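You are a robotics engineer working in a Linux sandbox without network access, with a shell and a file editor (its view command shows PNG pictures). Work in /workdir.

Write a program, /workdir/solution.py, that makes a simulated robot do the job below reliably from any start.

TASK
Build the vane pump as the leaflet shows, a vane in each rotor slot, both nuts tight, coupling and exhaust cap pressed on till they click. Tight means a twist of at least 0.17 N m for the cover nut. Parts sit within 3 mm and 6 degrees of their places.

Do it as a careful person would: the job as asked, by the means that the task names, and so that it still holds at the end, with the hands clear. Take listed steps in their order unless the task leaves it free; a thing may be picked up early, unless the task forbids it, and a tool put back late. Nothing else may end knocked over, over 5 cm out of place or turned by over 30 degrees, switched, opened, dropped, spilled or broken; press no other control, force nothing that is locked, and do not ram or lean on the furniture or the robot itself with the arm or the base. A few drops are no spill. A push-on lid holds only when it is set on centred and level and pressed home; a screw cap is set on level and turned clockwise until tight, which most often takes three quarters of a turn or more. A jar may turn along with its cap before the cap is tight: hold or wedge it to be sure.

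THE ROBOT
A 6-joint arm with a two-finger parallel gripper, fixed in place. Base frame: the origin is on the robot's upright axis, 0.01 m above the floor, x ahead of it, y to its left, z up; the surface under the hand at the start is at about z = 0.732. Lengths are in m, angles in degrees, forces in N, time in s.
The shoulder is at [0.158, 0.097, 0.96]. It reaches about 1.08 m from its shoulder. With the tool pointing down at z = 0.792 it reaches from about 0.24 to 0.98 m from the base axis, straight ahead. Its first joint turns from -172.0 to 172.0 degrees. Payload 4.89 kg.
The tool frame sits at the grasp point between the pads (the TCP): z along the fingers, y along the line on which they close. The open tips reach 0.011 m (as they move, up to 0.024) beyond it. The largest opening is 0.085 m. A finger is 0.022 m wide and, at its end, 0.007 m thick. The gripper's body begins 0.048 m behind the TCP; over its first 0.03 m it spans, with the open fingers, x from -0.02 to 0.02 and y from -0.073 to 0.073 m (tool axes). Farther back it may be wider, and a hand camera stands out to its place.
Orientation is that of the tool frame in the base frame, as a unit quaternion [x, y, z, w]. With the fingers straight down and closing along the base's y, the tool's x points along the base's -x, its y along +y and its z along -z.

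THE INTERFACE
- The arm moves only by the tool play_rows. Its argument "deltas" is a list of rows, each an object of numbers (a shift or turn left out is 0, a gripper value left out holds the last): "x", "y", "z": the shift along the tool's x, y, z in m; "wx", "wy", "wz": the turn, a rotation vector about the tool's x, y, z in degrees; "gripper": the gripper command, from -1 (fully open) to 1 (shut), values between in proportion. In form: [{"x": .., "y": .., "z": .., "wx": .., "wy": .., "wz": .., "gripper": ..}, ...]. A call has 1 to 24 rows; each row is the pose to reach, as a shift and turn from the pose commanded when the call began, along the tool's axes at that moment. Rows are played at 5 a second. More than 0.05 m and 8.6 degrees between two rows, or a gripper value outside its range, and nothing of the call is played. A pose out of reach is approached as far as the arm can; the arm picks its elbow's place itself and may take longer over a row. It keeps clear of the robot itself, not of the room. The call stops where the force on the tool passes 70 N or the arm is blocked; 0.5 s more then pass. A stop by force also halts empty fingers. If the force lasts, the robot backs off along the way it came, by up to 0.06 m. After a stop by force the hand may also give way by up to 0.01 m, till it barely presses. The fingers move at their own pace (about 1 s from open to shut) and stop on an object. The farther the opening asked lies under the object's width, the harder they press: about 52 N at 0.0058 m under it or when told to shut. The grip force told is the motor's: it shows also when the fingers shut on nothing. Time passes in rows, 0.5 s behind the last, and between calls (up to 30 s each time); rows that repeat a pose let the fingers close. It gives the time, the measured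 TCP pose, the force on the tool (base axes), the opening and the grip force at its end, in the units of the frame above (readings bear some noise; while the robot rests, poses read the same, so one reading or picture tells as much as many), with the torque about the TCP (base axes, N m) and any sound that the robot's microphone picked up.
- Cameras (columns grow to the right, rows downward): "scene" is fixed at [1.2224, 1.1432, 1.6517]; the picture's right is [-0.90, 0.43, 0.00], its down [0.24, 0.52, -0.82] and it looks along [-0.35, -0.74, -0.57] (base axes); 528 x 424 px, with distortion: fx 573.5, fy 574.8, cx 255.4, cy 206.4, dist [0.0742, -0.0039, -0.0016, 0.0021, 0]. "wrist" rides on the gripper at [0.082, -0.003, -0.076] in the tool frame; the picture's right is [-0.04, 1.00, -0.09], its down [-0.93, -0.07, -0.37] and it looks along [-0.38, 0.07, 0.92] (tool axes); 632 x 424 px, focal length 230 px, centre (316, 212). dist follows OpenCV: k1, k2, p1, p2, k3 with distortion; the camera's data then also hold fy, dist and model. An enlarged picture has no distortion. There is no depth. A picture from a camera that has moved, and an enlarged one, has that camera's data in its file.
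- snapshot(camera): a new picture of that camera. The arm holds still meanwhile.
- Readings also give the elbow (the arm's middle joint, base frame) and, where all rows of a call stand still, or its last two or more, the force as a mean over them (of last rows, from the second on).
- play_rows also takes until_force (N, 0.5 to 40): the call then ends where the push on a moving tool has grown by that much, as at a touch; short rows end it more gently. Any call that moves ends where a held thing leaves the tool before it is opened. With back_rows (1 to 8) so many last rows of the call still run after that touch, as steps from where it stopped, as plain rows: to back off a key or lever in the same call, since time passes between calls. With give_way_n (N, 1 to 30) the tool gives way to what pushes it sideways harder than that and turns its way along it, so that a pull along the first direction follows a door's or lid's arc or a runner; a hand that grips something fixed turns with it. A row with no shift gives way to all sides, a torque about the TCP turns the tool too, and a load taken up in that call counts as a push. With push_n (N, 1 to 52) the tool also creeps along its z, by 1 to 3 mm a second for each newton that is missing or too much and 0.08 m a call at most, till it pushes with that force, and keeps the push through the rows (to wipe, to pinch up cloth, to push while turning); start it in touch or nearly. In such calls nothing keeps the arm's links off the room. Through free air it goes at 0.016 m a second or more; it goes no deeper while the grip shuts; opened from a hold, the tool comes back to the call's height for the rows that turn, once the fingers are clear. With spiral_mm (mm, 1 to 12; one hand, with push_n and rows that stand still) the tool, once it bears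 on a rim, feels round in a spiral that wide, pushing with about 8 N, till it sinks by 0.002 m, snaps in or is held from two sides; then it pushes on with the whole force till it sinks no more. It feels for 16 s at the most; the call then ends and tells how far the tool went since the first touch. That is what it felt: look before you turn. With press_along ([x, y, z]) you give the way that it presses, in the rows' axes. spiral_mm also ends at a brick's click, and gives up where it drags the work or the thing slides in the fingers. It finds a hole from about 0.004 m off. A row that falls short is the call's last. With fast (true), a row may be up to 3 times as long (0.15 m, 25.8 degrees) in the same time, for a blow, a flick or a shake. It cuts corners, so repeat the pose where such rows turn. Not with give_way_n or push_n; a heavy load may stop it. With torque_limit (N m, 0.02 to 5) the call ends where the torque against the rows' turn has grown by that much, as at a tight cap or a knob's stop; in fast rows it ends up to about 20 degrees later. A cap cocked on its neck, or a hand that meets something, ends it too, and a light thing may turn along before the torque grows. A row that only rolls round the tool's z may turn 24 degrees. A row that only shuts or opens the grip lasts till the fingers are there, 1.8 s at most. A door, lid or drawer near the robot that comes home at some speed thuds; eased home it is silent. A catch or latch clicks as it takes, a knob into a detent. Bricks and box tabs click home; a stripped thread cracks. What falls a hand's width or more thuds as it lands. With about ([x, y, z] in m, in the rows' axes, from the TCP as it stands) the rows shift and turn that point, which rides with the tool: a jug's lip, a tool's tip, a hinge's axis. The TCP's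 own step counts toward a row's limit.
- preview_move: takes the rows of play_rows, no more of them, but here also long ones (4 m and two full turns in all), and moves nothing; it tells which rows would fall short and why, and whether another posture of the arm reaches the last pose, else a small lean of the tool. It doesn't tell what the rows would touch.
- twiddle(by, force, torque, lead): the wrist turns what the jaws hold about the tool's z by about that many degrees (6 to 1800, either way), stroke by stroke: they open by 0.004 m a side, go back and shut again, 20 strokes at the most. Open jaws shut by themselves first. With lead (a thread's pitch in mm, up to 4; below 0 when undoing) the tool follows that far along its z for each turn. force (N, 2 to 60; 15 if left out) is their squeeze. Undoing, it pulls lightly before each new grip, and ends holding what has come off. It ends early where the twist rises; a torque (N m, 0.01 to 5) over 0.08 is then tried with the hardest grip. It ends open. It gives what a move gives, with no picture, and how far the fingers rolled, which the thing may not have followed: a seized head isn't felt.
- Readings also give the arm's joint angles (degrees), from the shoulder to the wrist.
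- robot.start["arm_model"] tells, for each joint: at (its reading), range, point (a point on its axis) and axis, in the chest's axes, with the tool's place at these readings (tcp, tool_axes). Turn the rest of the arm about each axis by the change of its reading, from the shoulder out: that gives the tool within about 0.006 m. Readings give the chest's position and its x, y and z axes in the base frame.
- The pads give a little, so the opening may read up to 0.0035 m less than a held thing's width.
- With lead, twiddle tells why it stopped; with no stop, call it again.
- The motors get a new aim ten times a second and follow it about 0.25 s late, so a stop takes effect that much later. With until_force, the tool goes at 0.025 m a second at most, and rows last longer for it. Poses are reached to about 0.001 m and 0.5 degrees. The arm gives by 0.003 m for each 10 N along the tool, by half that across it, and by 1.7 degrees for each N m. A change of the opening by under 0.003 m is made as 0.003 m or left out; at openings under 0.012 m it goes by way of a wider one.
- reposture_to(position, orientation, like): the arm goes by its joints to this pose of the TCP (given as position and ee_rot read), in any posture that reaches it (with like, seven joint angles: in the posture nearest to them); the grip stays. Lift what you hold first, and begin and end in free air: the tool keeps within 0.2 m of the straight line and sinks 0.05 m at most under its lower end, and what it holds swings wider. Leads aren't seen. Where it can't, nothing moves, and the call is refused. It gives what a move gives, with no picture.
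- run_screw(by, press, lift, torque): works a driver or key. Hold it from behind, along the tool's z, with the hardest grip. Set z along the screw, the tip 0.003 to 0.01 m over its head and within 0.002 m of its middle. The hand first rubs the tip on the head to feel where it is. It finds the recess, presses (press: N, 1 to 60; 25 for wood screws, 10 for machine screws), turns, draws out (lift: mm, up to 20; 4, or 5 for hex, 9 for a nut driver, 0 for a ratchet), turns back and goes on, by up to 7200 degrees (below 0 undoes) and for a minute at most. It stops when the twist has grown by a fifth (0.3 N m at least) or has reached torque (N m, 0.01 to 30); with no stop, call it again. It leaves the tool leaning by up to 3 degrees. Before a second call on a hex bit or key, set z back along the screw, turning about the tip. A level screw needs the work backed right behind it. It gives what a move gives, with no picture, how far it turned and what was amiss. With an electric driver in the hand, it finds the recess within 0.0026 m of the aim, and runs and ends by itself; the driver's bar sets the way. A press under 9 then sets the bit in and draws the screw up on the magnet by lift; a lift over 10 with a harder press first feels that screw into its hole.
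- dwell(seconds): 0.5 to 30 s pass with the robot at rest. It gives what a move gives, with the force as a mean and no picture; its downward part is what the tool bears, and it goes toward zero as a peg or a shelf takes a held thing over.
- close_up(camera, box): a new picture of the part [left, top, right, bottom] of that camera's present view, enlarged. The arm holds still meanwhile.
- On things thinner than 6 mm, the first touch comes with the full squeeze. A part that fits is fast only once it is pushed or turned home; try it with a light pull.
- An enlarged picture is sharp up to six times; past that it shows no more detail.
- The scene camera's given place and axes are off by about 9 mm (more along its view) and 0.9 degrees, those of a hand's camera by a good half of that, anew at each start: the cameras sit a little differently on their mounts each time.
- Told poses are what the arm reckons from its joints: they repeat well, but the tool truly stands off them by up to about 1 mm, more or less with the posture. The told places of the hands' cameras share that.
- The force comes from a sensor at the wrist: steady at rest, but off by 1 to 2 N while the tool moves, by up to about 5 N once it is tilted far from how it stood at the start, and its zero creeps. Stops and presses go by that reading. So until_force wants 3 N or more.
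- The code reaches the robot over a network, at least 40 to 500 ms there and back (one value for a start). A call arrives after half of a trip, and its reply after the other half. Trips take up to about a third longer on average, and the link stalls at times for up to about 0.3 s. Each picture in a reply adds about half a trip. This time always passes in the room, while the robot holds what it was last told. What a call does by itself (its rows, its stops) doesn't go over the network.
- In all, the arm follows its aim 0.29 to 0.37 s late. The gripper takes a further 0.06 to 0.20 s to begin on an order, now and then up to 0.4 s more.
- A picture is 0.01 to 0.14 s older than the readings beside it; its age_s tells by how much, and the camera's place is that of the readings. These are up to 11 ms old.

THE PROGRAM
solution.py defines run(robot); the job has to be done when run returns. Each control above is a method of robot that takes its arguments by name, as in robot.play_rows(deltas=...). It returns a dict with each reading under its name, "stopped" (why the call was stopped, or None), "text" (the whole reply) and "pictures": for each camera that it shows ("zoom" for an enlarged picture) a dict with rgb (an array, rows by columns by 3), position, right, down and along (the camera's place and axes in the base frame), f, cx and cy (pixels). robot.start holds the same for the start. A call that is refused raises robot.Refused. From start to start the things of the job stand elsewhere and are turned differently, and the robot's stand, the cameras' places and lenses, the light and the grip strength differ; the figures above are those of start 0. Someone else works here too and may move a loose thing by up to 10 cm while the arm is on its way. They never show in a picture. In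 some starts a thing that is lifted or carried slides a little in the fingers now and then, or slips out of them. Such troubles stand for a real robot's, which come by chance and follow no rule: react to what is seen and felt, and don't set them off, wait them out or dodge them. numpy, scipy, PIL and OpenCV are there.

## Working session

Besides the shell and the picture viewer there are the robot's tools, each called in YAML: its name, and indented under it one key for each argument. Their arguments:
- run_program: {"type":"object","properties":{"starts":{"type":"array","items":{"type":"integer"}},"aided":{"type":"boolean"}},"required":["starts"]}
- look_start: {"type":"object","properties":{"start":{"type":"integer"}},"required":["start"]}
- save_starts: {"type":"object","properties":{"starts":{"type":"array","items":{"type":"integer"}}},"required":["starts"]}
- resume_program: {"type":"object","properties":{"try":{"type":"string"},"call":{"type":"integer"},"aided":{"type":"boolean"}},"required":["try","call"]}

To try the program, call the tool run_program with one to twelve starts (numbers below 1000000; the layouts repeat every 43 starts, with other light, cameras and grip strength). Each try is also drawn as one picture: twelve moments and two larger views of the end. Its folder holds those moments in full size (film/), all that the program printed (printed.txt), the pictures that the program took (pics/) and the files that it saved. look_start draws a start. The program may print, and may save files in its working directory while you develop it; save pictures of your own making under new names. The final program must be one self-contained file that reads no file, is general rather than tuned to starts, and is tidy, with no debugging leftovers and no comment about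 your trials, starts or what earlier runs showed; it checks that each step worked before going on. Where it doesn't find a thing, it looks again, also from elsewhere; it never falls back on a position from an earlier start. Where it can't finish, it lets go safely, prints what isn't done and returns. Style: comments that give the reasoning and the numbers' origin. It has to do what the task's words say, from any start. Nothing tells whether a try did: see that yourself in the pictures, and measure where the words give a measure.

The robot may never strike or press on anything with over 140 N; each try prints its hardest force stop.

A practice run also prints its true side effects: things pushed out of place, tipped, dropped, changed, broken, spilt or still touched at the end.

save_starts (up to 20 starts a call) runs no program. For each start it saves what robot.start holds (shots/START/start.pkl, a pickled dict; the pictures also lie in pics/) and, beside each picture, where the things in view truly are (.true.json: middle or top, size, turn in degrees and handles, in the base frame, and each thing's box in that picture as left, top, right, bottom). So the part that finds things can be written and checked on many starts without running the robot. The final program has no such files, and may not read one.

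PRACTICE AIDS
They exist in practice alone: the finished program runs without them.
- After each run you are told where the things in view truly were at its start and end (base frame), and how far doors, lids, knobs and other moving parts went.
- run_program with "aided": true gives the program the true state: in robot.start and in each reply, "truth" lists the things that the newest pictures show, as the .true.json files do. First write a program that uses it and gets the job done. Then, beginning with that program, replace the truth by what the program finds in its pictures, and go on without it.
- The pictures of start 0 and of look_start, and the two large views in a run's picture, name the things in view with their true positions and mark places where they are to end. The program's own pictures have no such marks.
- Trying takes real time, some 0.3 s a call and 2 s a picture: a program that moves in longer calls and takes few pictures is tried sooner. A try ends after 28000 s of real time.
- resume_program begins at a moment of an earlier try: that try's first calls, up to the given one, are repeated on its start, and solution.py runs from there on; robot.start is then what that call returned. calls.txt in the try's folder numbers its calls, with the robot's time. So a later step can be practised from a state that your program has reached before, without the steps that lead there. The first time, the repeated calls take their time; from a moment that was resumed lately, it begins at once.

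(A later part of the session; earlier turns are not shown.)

```bash
cd /workdir && cat dev/a_base.py dev/b_shapes.py
```

```text
"""Builds the vane pump of the leaflet.

The leaflet's steps: rotor on the square shaft, stator over the studs, four
vanes, cover, two nuts, coupling, then exhaust cap and inlet strainer.

Every place is measured with the hand camera, by fitting the edges of solid
models to enlarged pictures. The camera's mount is first calibrated on the
pump's base, which also gives the table's height and the size of this kit.
Lengths are in m and angles in degrees, unless a comment or MM says otherwise.
Poses are 4 x 4 matrices in the robot's base frame.
"""
import contextlib
import functools
import itertools
from collections import namedtuple

import cv2
import numpy as np
from scipy.ndimage import center_of_mass
from scipy.optimize import least_squares
from scipy.spatial import ConvexHull
from scipy.spatial.transform import Rotation

MM = 0.001
UP = np.array([0.0, 0.0, 1.0])
inv, norm = np.linalg.inv, np.linalg.norm


class Trouble(Exception):
    """A step did not work; the text says what was seen or felt."""


class Lost(Trouble):
    """A trouble that calls for a fresh look round a place: a part was moved, knocked over, dropped or not reached."""

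    def __init__(self, text, place):
        super().__init__(text)
        self.place = place


# ---------------------------------------------------------------- geometry

def unit(v):
    return v / np.maximum(norm(v, axis=-1, keepdims=True), 1e-12)


def wrap(angle, period=360):
    return (angle + period / 2) % period - period / 2


def bearing(v):
    return np.degrees(np.arctan2(v[1], v[0]))


def toward(angle):
    return np.array([np.cos(np.radians(angle)), np.sin(np.radians(angle)), 0.0])


def angle_between(a, b):
    return np.degrees(np.arctan2(norm(np.cross(a, b)), np.dot(a, b)))


def turn(vector):
    return Rotation.from_rotvec(vector, degrees=True).as_matrix()


def turn_vector(R):
    return Rotation.from_matrix(R).as_rotvec(degrees=True)


def swing(a, b):
    """The shortest turn that takes direction a to direction b, as a vector."""
    return unit(np.cross(a, b)) * angle_between(a, b)


def pose(p=(0, 0, 0), R=np.eye(3)):
    T = np.eye(4)
    T[:3, :3], T[:3, 3] = R, p
    return T


def level(p, yaw=0.0):
    return pose(p, turn(UP * yaw))


def yaw_of(T):
    return bearing(T[:3, 0])


def shifted(T, by):
    return pose(T[:3, 3] + by, T[:3, :3])


def turned(T, vector, about):
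    R = turn(vector)
    return pose(about + R @ (T[:3, 3] - about), R @ T[:3, :3])


def apply(T, points):
    return np.asarray(points, float) @ T[:3, :3].T + T[:3, 3]


# ------------------------------------------------------------------ models

class Solid:
    """A convex body, by its corners and its bounding planes."""

    def __init__(self, corners, planes=None):
        self.corners = np.asarray(corners, float)
        if planes is None:
            planes = np.unique(ConvexHull(self.corners).equations.round(6), axis=0)
        self.planes = planes
        self.middle, self.top = self.corners.mean(0), self.corners[:, 2].max()
        self.radius = norm(self.corners - self.middle, axis=1).max()

    def at(self, T):
        return Solid(apply(T, self.corners), self.planes @ inv(T))

    def gap(self, points):
        """A lower bound of each point's distance; negative inside."""
        return (points @ self.planes[:, :3].T + self.planes[:, 3]).max(1)

    def hides(self, eye, points):
        """Which sight lines cross the body. It is shrunk by 0.15 mm so that its own surface shows."""
        start = self.planes[:, :3] @ eye + self.planes[:, 3] + 0.15 * MM
        rate = (points - eye) @ self.planes[:, :3].T + 1e-15
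        t = -start / rate
        return np.where(rate < 0, t, 0).max(1) < np.where(rate > 0, t, 1).min(1)


def ring(radius, z, x=0.0, y=0.0, sides=32, start=0.0):
    a = np.radians(start + np.arange(sides) * 360 / sides)
    return np.c_[x + radius * np.cos(a), y + radius * np.sin(a), np.full(sides, z)]


def rectangle(half_x, half_y, z, x=0.0, y=0.0):
    return np.array([[x + i * half_x, y + j * half_y, z] for i, j in ((-1, -1), (1, -1), (1, 1), (-1, 1))])


def drum(radius, foot, top, x=0.0, y=0.0, chamfer=0.0):
    levels = [(radius, foot + chamfer), (radius, top - chamfer)]
    if chamfer:
        levels += [(radius - chamfer, foot), (radius - chamfer, top)]
    return np.vstack([ring(r, z, x, y) for r, z in levels])


def block(half_x, half_y, foot, top, x=0.0, y=0.0):
    return np.vstack([rectangle(half_x, half_y, z, x, y) for z in (foot, top)])


def flange(z):
    """The outline that stator and cover share."""
    points = np.vstack([ring(27.9, z, sides=48), ring(10.6, z, x=STUD_X), ring(10.6, z, x=-STUD_X)])
    return points[ConvexHull(points[:, :2]).vertices]


def rotor_face(z):
    """The rotor's end face: four arcs with a slot between each two."""
    slot = [[18.2, -2.25, z], [7.5, -2.25, z], [7.5, 2.25, z], [18.2, 2.25, z]]
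    quarter = np.vstack([slot, ring(18.35, z)[1:8]])
    return np.vstack([quarter @ turn(UP * a).T for a in (0, 90, 180, 270)])


def along_loop(loop, spacing):
    """Evenly spaced points on a closed line (12 at least), and its direction at each."""
    steps = np.roll(loop, -1, 0) - loop
    ends = np.r_[0, np.cumsum(norm(steps, axis=1))]
    count = max(12, int(ends[-1] / spacing))
    at = (np.arange(count) + 0.5) * ends[-1] / count
    k = np.searchsorted(ends, at) - 1
    directions = unit(steps)[k]
    return loop[k] + directions * (at - ends[k])[:, None], directions


class Shape:
    """A thing's model, given in mm: convex solids, sharp lines on them, and spots of known colour."""

    def __init__(self, scale, solids, lines, spots=(), spacing=1.5, silhouette=True):
        k = scale * MM
        self.solids = [Solid(corners * k) for corners in solids]
        self.spacing, self.silhouette = spacing * k, silhouette
        self.lines = [along_loop(loop * k, self.spacing) for loop in lines]
        self.spots = [(colour, points * k) for colour, points in spots]
        self.corners = np.vstack([solid.corners for solid in self.solids])
        self.outline = np.vstack([self.corners] + [points for points, _ in self.lines])
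        self.height = self.corners[:, 2].max()
        self.radius = norm(self.corners[:, :2], axis=1).max()
        self.middle = UP * self.height / 2

    def at(self, T):
        return [solid.at(T) for solid in self.solids]

    def resting(self, R, xy, floor):
        """The pose with axes R in which it lies on a floor, its middle over xy."""
        x, y = np.asarray(xy[:2]) - (R @ self.middle)[:2]
        return pose([x, y, floor - (self.corners @ R[2]).min()], R)

    def edges(self, view, T, blockers=()):
        """Points on the edges that the view should show, and the edges' directions."""
        solids = self.at(T)
        lines = [(apply(T, points), directions @ T[:3, :3].T) for points, directions in self.lines]
        for solid in solids if self.silhouette else ():
            hull = cv2.convexHull(view.project(solid.corners).astype(np.float32), returnPoints=False)
            lines.append(along_loop(solid.corners[hull[:, 0]], self.spacing))
        points, directions = map(np.vstack, zip(*lines))
        seen = view.sees(points, solids + list(blockers))
        return points[seen], directions[seen]


# The kit's dimensions in mm at scale 1, triangulated from close-ups. All its
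# parts share one scale. The pump's frame: origin on the table under the middle
# of the blue plate, y from the label side to the two ports, z up.
DECK = 40.3                     # the machined top that rotor and stator stand on
STUD_X, STUD_Y, STUD_TOP = 39.6, -23.1, 83.6
SHAFT_Y, SHAFT_TOP = -19.8, 97.1
SQUARE_YAW = 45.0               # the shaft's flats against the plate's sides
PORT_X, PORT_Y = 33.0, 38.5     # exhaust nipple at +x, inlet at -x
NIPPLE_TOP, INLET_TOP = 63.6, 62.8
PLATE_X, PLATE_Y = 80.0, 72.0
BOLTS = rectangle(71.5, 62.7, 11.0)
VANE_RADIUS = 13.45             # a vane's middle, when its edge is flush with the rotor
HOLDER_FLOOR = 7.7              # the vanes stand this high, in or beside their pockets


def pump_shape(scale):
    solids = [block(PLATE_X, PLATE_Y, 0, 7), block(56, 58.3, 7, 37), block(53.9, 56.1, 37, DECK),
              drum(2.75, DECK, STUD_TOP, STUD_X, STUD_Y, 0.8), drum(2.75, DECK, STUD_TOP, -STUD_X, STUD_Y, 0.8),
              drum(5.6, DECK, 67, 0, SHAFT_Y), drum(3.85, DECK, SHAFT_TOP, 0, SHAFT_Y, 1.45),
              drum(11, DECK, 51.5, PORT_X, PORT_Y), drum(5.5, DECK, NIPPLE_TOP, PORT_X, PORT_Y, 1.1),
              drum(10.5, DECK, 60, -PORT_X, PORT_Y), drum(14.3, 60, INLET_TOP, -PORT_X, PORT_Y)]
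    lines = [ring(5.1, z, x, y, sides=6, start=30) for x, y, z in BOLTS]
    lines += [rectangle(53.9, 56.1, DECK), ring(2.4, SHAFT_TOP, 0, SHAFT_Y),
              ring(1.95, STUD_TOP, STUD_X, STUD_Y), ring(1.95, STUD_TOP, -STUD_X, STUD_Y),
              ring(4.4, NIPPLE_TOP, PORT_X, PORT_Y),
              ring(14.15, INLET_TOP, -PORT_X, PORT_Y), ring(7.8, INLET_TOP, -PORT_X, PORT_Y)]
    return Shape(scale, solids, lines, spacing=3.0, silhouette=False)


def part_shapes(scale):
    """The loose things, each upright on z = 0 as it goes on the pump."""
    boss = SHAFT_Y - STUD_Y     # the rotor runs off-centre, so the cover fits one way round only
    pockets = (-52, -17.3, 17.3, 52)
    slot_mouth = np.array([[19.1, -2.25, 1], [19.1, 2.25, 1], [19.1, 2.25, 26.2], [19.1, -2.25, 26.2]])

    def stud_holes(z):
        return [ring(3.2, z, x) for x in (STUD_X, -STUD_X)]

    def dots(*rings):
        return np.vstack([ring(*r, sides=8, start=22.5) for r in rings])

    return {
        "rotor": Shape(scale, [drum(19.2, 0, 27.2, chamfer=0.85)],
                       [line for z in (0, 27.2) for line in (rotor_face(z), rectangle(4.5, 4.5, z))]
                       + [slot_mouth @ turn(UP * a).T for a in (0, 90, 180, 270)],
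                       [("grey", dots((14, 27.2), (10, 27.2), (14, 0), (10, 0), (19.2, 14))), ("dark", dots((2, 27.2), (2, 0)))]),
        "stator": Shape(scale, [np.vstack([flange(0), flange(27.5)])],
                        [line for z in (0, 27.5) for line in [flange(z), ring(23.1, z, sides=48)] + stud_holes(z)],
                        [("grey", dots(*[r for z in (0, 27.5) for r in ((25.5, z), (7, z, STUD_X), (7, z, -STUD_X))]))],
                        spacing=3.0),
        "cover": Shape(scale, [np.vstack([flange(0), flange(7.7)]), drum(12.4, 7.7, 16.5, 0, boss)],
                       stud_holes(0) + stud_holes(7.7) + [ring(4.4, z, 0, boss) for z in (0, 16.5)]
                       + [flange(7.7), ring(12.4, 16.5, 0, boss)],
                       [("blue", dots(*[r for z in (0, 7.7) for r in ((22, z), (7, z, STUD_X), (7, z, -STUD_X))]))],
                       spacing=2.5),
        "vane": Shape(scale, [block(5.75, 1.95, 0, 27)], [rectangle(5.75, 1.95, z) for z in (0, 27)],
                      [("brown", np.vstack([block(3, 0.5, 0, 27), block(3, 1.95, 7, 20), block(5.75, 0.5, 12, 22)]))],
                      spacing=1.0),
        "nut": Shape(scale, [drum(12.1, 7.7, 19.3, chamfer=0.9), drum(7, 0, 7.7)],
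                     [ring(11.1, 19.3), ring(3.1, 19.3), ring(3.1, 0)],
                     [("brass", dots((7.5, 19.3), (9.5, 7.7), (12.1, 13))), ("dark", dots((1, 19.3), (1, 0)))]),
        "coupling": Shape(scale, [drum(12.9, 0, 23.1, chamfer=0.4)], [ring(8.7, 23.1), ring(13, 20.3)],
                          [("brown", dots((3, 23.1), (9, 0), (13, 9))), ("dark", dots((11, 23.1), (13, 21)))]),
        "cap": Shape(scale, [np.vstack([ring(9.7, 0), ring(10.1, 0.5), drum(10.5, 17.6, 19.4), ring(9.5, 20.3)])],
                     [ring(5.3, 0)],
                     [("red", dots((3, 20.3), (7.5, 20.3), (8, 0), (10.5, 10))), ("dark", dots((2, 0)))]),
        "strainer": Shape(scale, [drum(11.3, 13.2, 22, chamfer=0.3), drum(7.1, 0, 13.2)],
                          [ring(6.5, 22), ring(11, 22)],
                          [("green", dots((9, 22), (9, 13.2), (11.5, 17.5))), ("dark", dots((3, 22), (7.1, 6)))]),
        "holder": Shape(scale, [block(69.2, 19.2, 0, HOLDER_FLOOR)] + [block(6, 10, 7, 16.3, x) for x in pockets],
                        [rectangle(69.2, 19.2, HOLDER_FLOOR)] + [rectangle(2.5, 6.3, 16.3, x) for x in pockets],
                        [("grey", np.vstack([rectangle(x, y, HOLDER_FLOOR) for x, y in ((20, 16), (66, 16), (66, 5))])),
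                         ("table", rectangle(72.5, 10, HOLDER_FLOOR))],
                        spacing=4.0, silhouette=False),
    }
```

```bash
cd /workdir && cat dev/c_vision.py dev/d_arm.py
```

```text
# ------------------------------------------------------------------ vision

def ramp(value, zero, one):
    return np.clip((value - zero) / (one - zero), 0, 1)


class Palette:
    """Tells the parts' colours under this room's light, with the pump's grey deck as the white reference."""

    def __init__(self, views, pump):
        def median_along(loop):
            points = apply(pump, along_loop(loop, 5)[0] * MM)
            return np.median(np.vstack([view.colour_at(points)[view.sees(points, body)] for view in views]), 0)

        body = pump_shape(1.0).at(pump)
        table = median_along(rectangle(PLATE_X + 20, PLATE_Y + 20, 0))
        self.white = self.tint(median_along(rectangle(25, 20, DECK)))
        self.table, self.brightness = self.tint(table) - self.white, table.max()

    @staticmethod
    def tint(rgb):
        """Red and blue against green as log ratios, which shade and exposure hardly change."""
        return np.log((rgb[..., ::2] + 6) / (rgb[..., 1:2] + 6))

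    def __call__(self, rgb):
        """How far pixels are of each colour, from 0 to 1. The limits lie between the parts' measured tints."""
        tint = self.tint(rgb) - self.white
        (red, blue), (redder, bluer) = np.moveaxis(tint, -1, 0), np.moveaxis(tint - self.table, -1, 0)
        tan, light = max(norm(self.table), 0.08), rgb.max(-1) / self.brightness
        lit = ramp(light, 0.08, 0.16)
        return {"blue": ramp(red, -0.25, -0.45) * ramp(blue, 0.15, 0.35) * lit,
                "green": ramp(red, -0.2, -0.4) * ramp(blue, 0.0, -0.2) * lit,
                "grey": ramp(tint @ self.table / tan ** 2, 0.75, 0.5) * ramp(np.hypot(red, blue), 0.35, 0.2) * lit,
                "brass": ramp(red, -0.15, 0.0) * ramp(red, 0.65, 0.45) * ramp(bluer, -0.15, -0.35) * lit,
                "brown": ramp(redder, 0.17, 0.35) * ramp(red, 1.6, 1.25) * lit,
                "red": ramp(red, 0.8, 1.1) * lit,
                "dark": ramp(light, 0.55, 0.35),
                "table": ramp(np.hypot(redder, bluer) / tan, 0.6, 0.4) * lit}


class View:
    """A pinhole camera, the fingers that stand in its way, and its picture if it has taken one."""

    def __init__(self, T, f, centre, size, fingers=()):
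        self.pose = self.told = T
        self.f, self.centre, self.size, self.fingers = f, np.asarray(centre, float), np.asarray(size), list(fingers)
        self.image = self.palette = None

    @classmethod
    def of(cls, picture, mount_error=np.eye(4), fingers=(), palette=None):
        u, _, vt = np.linalg.svd(np.stack([picture["right"], picture["down"], picture["along"]], 1))
        # cx and cy count from the picture's corner, array indices from the first pixel's middle.
        view = cls(pose(picture["position"], u @ vt), picture["f"], [picture["cx"] - 0.5, picture["cy"] - 0.5],
                   np.shape(picture["rgb"])[1::-1], fingers)
        view.pose, view.palette = view.told @ mount_error, palette
        view.image = cv2.GaussianBlur(np.asarray(picture["rgb"], np.float32), (0, 0), 0.8)     # against grain
        return view

    @property
    def eye(self):
        return self.pose[:3, 3]

    def project(self, points):
        q = (np.asarray(points) - self.eye) @ self.pose[:3, :3]
        return q[..., :2] / np.maximum(q[..., 2:], 1e-3) * self.f + self.centre

    def ray(self, pixel):
        return self.pose[:3, :3] @ np.r_[(pixel - self.centre) / self.f, 1]

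    def pixel_size(self, point):
        return max((point - self.eye) @ self.pose[:3, 2], 0.02) / self.f

    def frames(self, points):
        uv = self.project(points)
        return ((uv > 2) & (uv < self.size - 3)).all(-1)

    def sees(self, points, blockers=()):
        seen, sight = self.frames(points), unit(points - self.eye)
        for solid in self.fingers + list(blockers):
            way = solid.middle - self.eye
            near = seen & ((sight @ way) ** 2 > way @ way - solid.radius ** 2)
            if near.any():
                seen[near] = ~solid.hides(self.eye, points[near])
        return seen

    def sample(self, uv):
        uv = np.clip(uv, -1, self.size).astype(np.float32)
        return cv2.remap(self.image, uv[..., 0], uv[..., 1], cv2.INTER_LINEAR, borderMode=cv2.BORDER_REPLICATE)

    def colour_at(self, points):
        return self.sample(self.project(points)[None])[0]

    def plan(self, T, half, step):
        """The picture laid on the xy plane of T (columns along x, rows along y), and each cell's point."""
        nx, ny = np.round(np.broadcast_to(half, 2) / step)
        x, y = np.meshgrid(np.arange(-nx, nx + 1) * step, np.arange(-ny, ny + 1) * step)
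        points = apply(T, np.stack([x, y, 0 * x], -1))
        return self.sample(self.project(points)), points

    def match_edges(self, points, directions, reach):
        """Looks up to reach pixels across each model edge for a like-directed edge in the picture.

        Returns the pixels found, the edges' normals and which were found.
        """
        uv = self.project(points)
        along = unit(self.project(points + directions * 1e-4) - uv)
        normal = along[:, ::-1] * [1, -1]
        steps = np.arange(-reach - 2, reach + 3)
        line = uv[:, None] + normal[:, None] * steps[:, None]
        before, after = self.sample(line - along[:, None]), self.sample(line + along[:, None])
        profile = (before + after) / 2
        across = norm(profile[:, 2:] - profile[:, :-2], axis=2)
        sideways = norm(after - before, axis=2)[:, 2:-2]
        left, here, right = across[:, :-2], across[:, 1:-1], across[:, 2:]
        # Grain leaves steps of about 4 grey levels after smoothing.
        peak = (here >= left) & (here >= right) & (here > 9) & (here > 1.5 * sideways)
        merit = peak * np.sqrt(here) * np.exp(-0.5 * (steps[2:-2] / reach) ** 2)
        k = np.arange(len(uv)), merit.argmax(1)
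        fraction = 0.5 * (left[k] - right[k]) / np.minimum(left[k] - 2 * here[k] + right[k], -1e-6)
        offset = steps[k[1] + 2] + np.clip(fraction, -1, 1)
        return uv + normal * offset[:, None], normal, peak[k]


def blueness(rgb):
    """From 0 for the table, under any colour cast, to 1 for the pump's plate."""
    return ramp((rgb[..., 2] - rgb[..., 0]) / (rgb[..., 2] + rgb[..., 0] + 20), 0.05, 0.35)


def find_plate(view, around, half, step, yaws, scales=(1.0,)):
    """The best match of the blue rim that shows round the pump's body: (score, middle, yaw, scale)."""
    best = (-1.0, around, 0.0, 1.0)
    for yaw in yaws:
        image, points = view.plan(level(around, yaw), half, step)
        blue = blueness(image) * view.frames(points)
        for scale in scales:
            mm = np.abs(np.arange(-int(0.1 / step), int(0.1 / step) + 1)) * step / scale / MM
            outside = np.maximum(mm[None] - PLATE_X, mm[:, None] - PLATE_Y)
            rim, table, deck = (outside < 0) & (outside > -14), (outside > 0) & (outside < 14), outside < -40
            kernel = rim / rim.sum() - table / table.sum() - deck / deck.sum()
            score = cv2.filter2D(blue, -1, kernel, borderType=cv2.BORDER_CONSTANT)
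            k = np.unravel_index(score.argmax(), score.shape)
            if score[k] > best[0]:
                best = (score[k], points[k], yaw, scale)
    return best


def find_bolt(view, around):
    """The pixel of a pale 10 mm bolt head on the blue plate within 14 mm of a point, or None."""
    step = 0.4 * MM
    image, points = view.plan(level(around), 0.022, step)
    red = image[..., 0]
    mm = np.hypot(*np.mgrid[-20:21, -20:21]) * step / MM
    head, plate = mm < 4, (mm > 6) & (mm < 7.5)
    surround = (cv2.dilate(red, plate.astype(np.uint8)) + cv2.filter2D(red, -1, plate / plate.sum())) / 2
    contrast = cv2.filter2D(red, -1, head / head.sum()) - surround
    contrast[(norm(points - around, axis=2) > 0.014) | ~view.frames(points)] = 0
    k = np.unravel_index(contrast.argmax(), contrast.shape)
    return view.project(points[k]) if contrast[k] > 25 else None


def calibrate(views, pump, scale):
    """Solves the camera's mount error, the pump's pose and the kit's scale from views of the bare pump.

    The bolt heads give a first solution, all sharp edges the final one.
    Returns those three and the share of edge points that fit within a pixel.
    """
    def unpack(x):
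        error = pose(x[:3] * MM, turn(x[3:6]))
        for view in views:
            view.pose = view.told @ error
        return error, pump @ level(x[6:9] * MM, x[9]), scale + x[10] / 100

    def bolt_misses(x):
        _, T, s = unpack(x)
        return np.concatenate([view.project(apply(T, bolt * s)) - uv for view, bolt, uv in bolts] + [x / 20])

    def edge_misses(x):
        _, T, s = unpack(x)
        return np.concatenate([((view.project(apply(T, points * s)) - uv) * normal).sum(1)[found]
                               for view, points, uv, normal, found in matches])

    bolts = [(view, bolt, find_bolt(view, apply(pump, bolt * scale))) for view in views for bolt in BOLTS * MM]
    bolts = [bolt for bolt in bolts if bolt[2] is not None]
    x = np.zeros(11)
    for pixels in (10.0, 1.0):
        x = least_squares(bolt_misses, x, loss="cauchy", f_scale=pixels).x
    for reach in (6, 4, 3, 2):
        _, T, s = unpack(x)
        shape, matches = pump_shape(s), []
        for view in views:
            points, directions = shape.edges(view, T)
            if len(points):
                matches.append((view, apply(inv(T), points) / s, *view.match_edges(points, directions, reach)))
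        x = least_squares(edge_misses, x, loss="cauchy", f_scale=0.6, max_nfev=15).x
    return (*unpack(x), (np.abs(edge_misses(x)) < 1).sum() / sum(len(match[1]) for match in matches))


def fit(views, shape, T, spread, reach, blockers=(), axes=np.eye(3)):
    """Moves a model till its edges lie on those of the views. Returns its pose and the share that do.

    spread: how far it may be off T along and about the given axes (3 in mm, 3 in degrees).
    reach: how far from its edges the search begins.
    """
    spread = np.asarray(spread, float) + 1e-4
    middle, start, x, share = apply(T, shape.middle), T, np.zeros(6), 0.0
    for narrowing in (1, 1, 0.7, 0.5, 0.35, 0.25, 0.15, 0.1, 0.1):
        normal_matrix, pull, on_edge = np.diag(spread ** -2), -x / spread ** 2, [False]
        for view in views:
            points, directions = shape.edges(view, T, blockers)
            if len(points) < 6:
                continue
            pixel = view.pixel_size(middle)
            pixels = int(max(2, reach * narrowing / pixel))
            uv, normal, found = view.match_edges(points, directions, pixels)
            here = view.project(points)
            miss = ((uv - here) * normal).sum(1)
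            per_mm = np.stack([((view.project(points + 0.01 * MM * axis) - here) * normal).sum(1) / 0.01
                               for axis in axes.T], 1)
            lever = (points - apply(T, shape.middle)) @ axes / MM
            J = np.c_[per_mm, np.radians(np.cross(lever, per_mm))]
            # Neighbouring points err together, so each counts as good to 3 pixels only.
            weight = found / (1 + (miss / (0.35 * pixels)) ** 2) / 3 ** 2
            normal_matrix += J.T @ (J * weight[:, None])
            pull += J.T @ (weight * miss)
            on_edge += list(found & (np.abs(miss) < max(1.2, 0.25 * MM / pixel)))
        x += np.linalg.solve(normal_matrix, pull)
        T, share = shifted(turned(start, axes @ x[3:], middle), axes @ x[:3] * MM), np.mean(on_edge)
    return T, share


def colour_match(view, shape, T, blockers=()):
    """How far the model's visible spots have their colours: the mean of its worst and its main colour."""
    solids, shares = shape.at(T) + list(blockers), []
    for colour, points in shape.spots:
        points = apply(T, points)
        points = points[view.sees(points, solids)]
        if len(points):
            shares.append(view.palette(view.colour_at(points))[colour].mean())
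    return (shares[0] + min(shares)) / 2 if shares else 0.0


def slide(view, shape, starts, half, blockers=()):
    """Slides the model level from each start pose, up to half each way, over edge and colour maps.

    Returns (score, pose) of each start's best place, best first.
    """
    top = apply(starts[0], shape.middle)
    top[2] = apply(starts[0], shape.corners)[:, 2].max()
    step = max(0.7 * view.pixel_size(top), min(shape.radius / 25, MM))
    image, cells = view.plan(level(top), half + shape.radius + 1.5 * shape.height, step)
    image = cv2.GaussianBlur(image, (0, 0), 0.8)
    gy, gx = np.gradient(image, axis=(0, 1))
    slopes = np.stack([norm(gx * np.sin(a) - gy * np.cos(a), axis=2) for a in np.radians(np.arange(8) * 22.5)])
    # Near 1 on an edge that runs along each of 8 directions, whatever its contrast.
    edge_maps = np.maximum(slopes - np.roll(slopes, 4, 0), 0) / (slopes + 8)
    colour_maps = view.palette(image)
    n = int(half / step)

    def mean_over(maps, points):
        corners = np.clip(np.round((on_plane(points) - cells[0, 0, :2]) / step) - n, 0, len(image) - 2 * n - 1)
        return sum(m[j:j + 2 * n + 1, i:i + 2 * n + 1] for m, (i, j) in zip(maps, corners.astype(int))) / len(points)

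    def on_plane(points):
        sight = points - view.eye
        return view.eye[:2] + sight[:, :2] * (top[2] - view.eye[2]) / sight[:, 2:]

    results = []
    for T in starts:
        points, directions = shape.edges(view, T, blockers)
        solids, shares = shape.at(T) + list(blockers), []
        for colour, spots in shape.spots:
            spots = apply(T, spots)
            spots = spots[view.sees(spots, solids)]
            if len(spots):
                shares.append(mean_over(itertools.repeat(colour_maps[colour]), spots))
        if len(points) < 8 or not shares:
            continue
        kinds = np.round(bearing((on_plane(points + directions * MM) - on_plane(points)).T) / 22.5).astype(int) % 8
        score = mean_over([edge_maps[k] for k in kinds], points) * (0.2 + shares[0] + np.min(shares, 0))
        j, i = np.unravel_index(score.argmax(), score.shape)
        results.append((score[j, i], shifted(T, np.array([i - n, j - n, 0]) * step)))
    return sorted(results, key=lambda result: -result[0])


def locate(view, shape, starts, half, blockers=()):
    """The best resting pose near the starts, as (quality from 0 to 1, pose)."""
    best = (0.0, starts[0])
    for _, T in slide(view, shape, starts, half, blockers)[:3]:
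        T, share = fit([view], shape, T, (2, 2, 0, 0, 0, 5), max(1.5 * MM, shape.radius / 20), blockers)
        quality = share * colour_match(view, shape, T, blockers)
        if quality > best[0]:
            best = (quality, T)
    return best


def fit_leaning(view, shape, T, blockers):
    """Like locate, for a thing that has one side up on some edge. T is its best level fit."""
    top = apply(T, shape.middle)
    top[2] = apply(T, shape.corners)[:, 2].max()
    starts = [turned(T, 15 * toward(side), top) for side in range(0, 360, 60)]
    fits = [fit([view], shape, start, (3, 3, 3, 10, 10, 5), 3 * MM, blockers) for start in starts]
    return max([(share * colour_match(view, shape, seen, blockers), seen) for seen, share in fits
                if angle_between(seen[2, :3], T[2, :3]) > 6], key=lambda found: found[0], default=(0.0, T))


def triangulate(views, shape, starts, half, blockers, tilt):
    """Like locate, but two views also give the height, and a tilt of about that many degrees."""
    poses = [locate(view, shape, starts, half, blockers)[1] for view in views]
    middles = [apply(T, shape.middle) for T in poses]
    # Either sight line's sideways drift for each unit of height.
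    drifts = [(view.eye - middle) / (view.eye - middle)[2] for view, middle in zip(views, middles)]
    apart = drifts[0] - drifts[1]
    rise = np.clip((middles[1] - middles[0]) @ apart / (apart @ apart + 1e-3), -0.012, 0.012)
    best = (0.0, starts[0])
    for T in [starts[0]] + [shifted(T, drift * by) for T, drift in zip(poses, drifts) for by in (0, rise)]:
        T, share = fit(views, shape, T, (2, 2, 2, tilt, tilt, 5), max(1.5 * MM, shape.radius / 20), blockers)
        quality = share * np.mean([colour_match(view, shape, T, blockers) for view in views])
        if quality > best[0]:
            best = (quality, T)
    return best


def shows_reversed(views, shape, T):
    """Whether a cap or coupling lies the other way round. Its outline hardly tells, but its foot has a dark bore."""
    evidence = 0.0
    for view, (z, outward) in itertools.product(views, ((0, -1), (shape.height, 1))):
        middle, rim = (apply(T, ring(radius * MM, z, sides=12)) for radius in (2, 7.3))
        facing = outward * T[:3, 2] @ unit(view.eye - middle[0])
        if facing > 0.2 and view.sees(rim).all():
            shade = np.median(view.colour_at(middle).max(1)) / (np.median(view.colour_at(rim).max(1)) + 1)
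            evidence += outward * facing * (0.75 - np.clip(shade, 0.5, 1))
    return evidence > 0


def find_leaflet(view, pump, side):
    """A tent-shaped solid round the leaflet stand on one side (+1 or -1 along the pump's x).

    The stands' near edges run roughly along x behind the pump. Such an edge is the
    first long straight line at which the table's colour gives way to white card.
    """
    step, best = 2 * MM, (-1.0,)
    for yaw in range(-20, 21):
        frame = pump @ level([side * 0.26, 0.14, 0.002], yaw)
        image, cells = view.plan(frame, (0.34, 0.11), step)
        image = cv2.GaussianBlur(image, (0, 0), 1.0)
        paleness = np.log((2 * image[..., 2] + 12) / (image[..., 0] + image[..., 1] + 12))
        edge = ramp(paleness[4:] - paleness[:-4], 0.02, 0.12) * view.frames(cells[2:-2])
        middle = edge.shape[1] // 2
        score = edge[:, middle - 60:middle + 60].mean(1) * np.linspace(1, 0.7, len(edge))
        row = score.argmax()
        if score[row] > best[0]:
            best = (score[row], frame, cells[row + 2], edge[max(row - 1, 0):row + 2].max(0))
    score, frame, line, edge = best
    if score < 0.2:
        return None
    # Its ends: where the running sum of edge against no edge is lowest and highest.
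    total = np.cumsum(edge - 0.25)
    (left, y, _), (right, _, _) = apply(inv(frame), line[[total[:middle].argmin(), middle + total[middle:].argmax()]])
    # A stand is 0.39 to 0.46 long, up to 0.21 deep and 0.29 high, its ridge over the middle.
    missing = max(0.0, 0.38 - (right - left)) + 0.005
    return Solid([[x, y + dy, z] for x in (left - missing, right + missing)
                  for dy, z in ((0, -0.002), (0.1, 0.29), (0.21, -0.002))]).at(frame)


# --------------------------------------------------------------------- arm

SHOULDER = np.array([0.06, 0.0, 0.96])      # where the first two axes meet; link lengths from arm_model
UPPER_ARM, FOREARM, LINK_RADIUS = 0.425, 0.392, 0.044
LONGEST_STRETCH = UPPER_ARM + FOREARM - 0.005
FULL_OPENING = 0.085


def tool_axes(heading, lean=(0, 0, 0)):
    """Fingers down with the camera's side toward the heading, then leaned by a turn vector."""
    return turn(lean) @ turn(UP * heading) @ np.diag([1.0, -1.0, -1.0])


def heading_and_lean(T):
    lean = swing(-UP, T[:3, 2])
    return bearing(turn(-lean) @ T[:3, 0]), lean


class Posture:
    """The arm's elbow-up inverse kinematics for a tool pose."""

    def __init__(self, T):
        wrist = T[:3, 3] - 0.242 * T[:3, 2] - SHOULDER
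        self.pan = bearing(wrist) - np.degrees(np.arcsin(min(1.0, 0.1333 / norm(wrist[:2]))))
        left = toward(self.pan + 90)
        outward = unit(np.cross(T[:3, 2], left))
        end = wrist - 0.0997 * outward - 0.1333 * left
        self.roll = bearing([-outward @ T[:3, 0], outward @ T[:3, 1]])
        self.stretch = norm(end)
        along = (self.stretch ** 2 + UPPER_ARM ** 2 - FOREARM ** 2) / (2 * self.stretch)
        elbow = unit(end) * along + np.cross(unit(end), left) * np.sqrt(max(UPPER_ARM ** 2 - along ** 2, 0))
        corner = end + 0.1333 * left
        # The links' middle lines; their housings stand out a little past each joint.
        self.links = SHOULDER + np.vstack([wrist - 0.025 * T[:3, 2], np.linspace(wrist, corner - 0.025 * outward, 6),
                                           np.linspace(corner, end - 0.025 * left, 7), np.linspace(end, elbow, 16)])
        # Limits told by preview_move: the folded wrist meets the robot's body at a stretch of 0.15 to 0.17, and so does
        # an elbow thrown back while the arm is turned far to one side. The last joint stops at 175 degrees.
        farthest_back = np.interp(self.pan, (-108, -98, 25, 35, 70, 88), (0, 0.2, 0.2, 0.11, 0.09, 0))
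        self.too_near = self.stretch < 0.18 or -elbow @ toward(self.pan) > farthest_back
        self.too_far = self.stretch > LONGEST_STRETCH
        self.possible = not (self.too_near or self.too_far) and abs(self.roll) < 171


def within_reach(T):
    """The pose, moved toward the robot or away from it as far as it takes."""
    outward = 0.005 * toward(bearing(T[:3, 3] - SHOULDER))
    for _ in range(100):
        posture = Posture(T)
        if not (posture.too_near or posture.too_far):
            break
        T = shifted(T, -outward if posture.too_far else outward)
    return T


def tip_reach(opening):
    """How far the fingertips lie beyond the TCP: they swing on 57 mm links, from 11 to 24 mm."""
    return np.sqrt(0.057 ** 2 - (opening / 2 - 0.006) ** 2) - 0.0327


class Hand:
    """The gripper at one opening in mm, as boxes in the tool frame, measured in pictures of it."""

    def __init__(self, opening):
        tip = tip_reach(opening * MM) / MM
        # Corners, spacing of the test points, and the gap that they like to keep, in mm.
        boxes = [(block(half, thick / 2, tip - upper, tip - lower, 0, side * (opening + thick) / 2), spacing, gap)
                 for half, thick, lower, upper, spacing, gap in
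                 ((11, 6.7, 0, 38, 2.5, 2.5), (7.5, 12.5, 5.5, 38, 2.5, 2.5), (14, 30, 38, 70, 5, 6))
                 for side in (-1, 1)]
        boxes += [(block(19, 74, -90, -48), 12, 15), (block(36, 36, -290, -90), 18, 20),     # knuckles, body
                  (block(13, 20, -118, -80, -45), 10, 15), (block(35, 14, -115, -78, 66), 10, 15)]   # plug, camera
        skins = [self.skin(corners, spacing) for corners, spacing, _ in boxes]
        self.points = np.vstack(skins) * MM
        self.gaps = np.repeat([gap for *_, gap in boxes], [len(skin) for skin in skins]) * MM
        self.solids = [Solid(corners * MM) for corners, *_ in boxes[:7]]    # those that the camera sees

    @staticmethod
    def skin(corners, spacing):
        low, high = corners.min(0), corners.max(0)
        ticks = [np.linspace(a, b, int(np.ceil((b - a) / spacing)) + 1) for a, b in zip(low, high)]
        grid = np.stack(np.meshgrid(*ticks), -1).reshape(-1, 3)
        return grid[((grid == low) | (grid == high)).any(1)]

    @staticmethod
    @functools.lru_cache(maxsize=None)
    def in_half_mm(count):
        return Hand(count / 2)

    @staticmethod
    def at(opening):
        return Hand.in_half_mm(round(2 * opening / MM))


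class Arm:
    """The robot's controls and latest readings, and the part in its fingers."""

    def __init__(self, robot):
        self.robot, self.sounds = robot, []
        self.note(robot.start)
        self.lens = View.of(robot.start["pictures"]["wrist"])
        self.mount, self.mount_error = inv(self.pose) @ self.lens.told, np.eye(4)
        self.palette = None
        self.held = None        # a Thing, with its pose in the tool frame

    def note(self, reply):
        self.aim = self.pose = pose(reply["position"], Rotation.from_quat(reply["ee_rot"]).as_matrix())
        self.opening, self.push, self.twist = reply["grip_width"], reply["contact_force"][2], reply["moment"][2]
        self.sounds += [line for line in reply["text"].splitlines() if line.startswith("heard")]
        return reply

    def play(self, poses, opening=None, **options):
        """Plays tool poses as rows. Returns whether a stop that was asked for ended the call."""
        rows = []
        for T in poses:
            step = inv(self.aim) @ T
            rows.append(dict(zip(("x", "y", "z", "wx", "wy", "wz"),
                                 np.r_[step[:3, 3], turn_vector(step[:3, :3])].round(6).tolist())))
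            if opening is not None:
                rows[-1]["gripper"] = float(np.clip(1 - 2 * opening / FULL_OPENING, -1, 1))
        reply = self.note(self.robot.play_rows(deltas=rows, **options))
        stopped = reply["stopped"] or ""
        if self.held and ("left the tool" in stopped or self.opening < 2 * MM):
            held, self.held = self.held, None
            raise Lost(f"the {held.kind} slipped out of the fingers", apply(self.pose, held.middle))
        if stopped and not ("as was asked" in stopped or "left the tool" in stopped or "push_n" in options):
            raise Trouble(stopped)
        # Rows count from the commanded pose. The arm scatters round that by 0.3 mm, so a
        # small miss corrects the estimate of it by a third only.
        miss = self.pose[:3, 3] - poses[-1][:3, 3]
        if not stopped and norm(miss) < 1.5 * MM:
            skew = turn_vector(self.pose[:3, :3] @ poses[-1][:3, :3].T)
            self.aim = pose(poses[-1][:3, 3] + miss / 3, turn(skew / 3) @ poses[-1][:3, :3])
        if "out of reach" in reply["text"] and norm(miss) > 3 * MM:
            raise Lost("the arm fell short of a pose", self.pose[:3, 3])
        return bool(stopped)

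    @staticmethod
    def line(start, goal, step):
        """Poses along a straight line, turning the way round that the last joint's range allows."""
        (heading, lean), (last_heading, last_lean) = heading_and_lean(start), heading_and_lean(goal)
        a, b = Posture(start), Posture(goal)
        by_joints = (b.pan - a.pan) - (b.roll - a.roll)
        spin = by_joints + wrap(last_heading - heading - by_joints)
        way = goal[:3, 3] - start[:3, 3]
        rows = int(max(norm(way) / step, (abs(spin) + norm(last_lean - lean)) / 8)) + 1
        return [pose(start[:3, 3] + way * t, tool_axes(heading + spin * t, lean + (last_lean - lean) * t))
                for t in [*np.arange(1, rows) / rows, 1 - 0.3 / rows, 1, 1]]    # eased out

    def move(self, goal, opening=None, step=0.035, **options):
        while True:
            poses = self.line(self.aim, goal, step)
            touched = self.play(poses[:24], opening, **options)
            if touched or len(poses) <= 24:
                return touched

    def feel(self, goal, force):
        """Goes slowly toward a pose. Returns whether it met that force on the way."""
        return self.move(goal, step=4 * MM, until_force=force)

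    def settle(self, goal):
        """Comes down on a pose in short steps, which takes the sideways miss to about 0.3 mm."""
        for above in (3, 2, 1, 0):
            self.move(shifted(goal, UP * above * MM), step=0.01)
            if norm((self.pose - goal)[:2, 3]) < 0.3 * MM:
                break

    def grip(self, opening):
        self.play([self.aim], opening)

    def camera(self, T):
        return View(T @ self.mount @ self.mount_error, self.lens.f, self.lens.centre, self.lens.size, self.fingers(T))

    def view(self, picture):
        return View.of(picture, self.mount_error, self.fingers(self.pose), self.palette)

    def snapshot(self):
        return self.view(self.robot.snapshot(camera="wrist")["pictures"]["wrist"])

    def close_up(self, points):
        """The largest enlargement, up to the sharp six times, that shows these points."""
        size = self.lens.size
        uv = np.clip(self.camera(self.pose).project(points), 0, size)
        half = np.clip((np.ptp(uv, axis=0) / size).max(), 1 / 6, 1) * size / 2
        middle = np.clip((uv.min(0) + uv.max(0)) / 2, half, size - half)
        box = np.round(np.r_[middle - half, middle + half]).astype(int).tolist()
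        return self.view(self.robot.close_up(camera="wrist", box=box)["pictures"]["zoom"])

    def fingers(self, T):
        return [solid.at(T) for solid in Hand.at(self.opening).solids]
```

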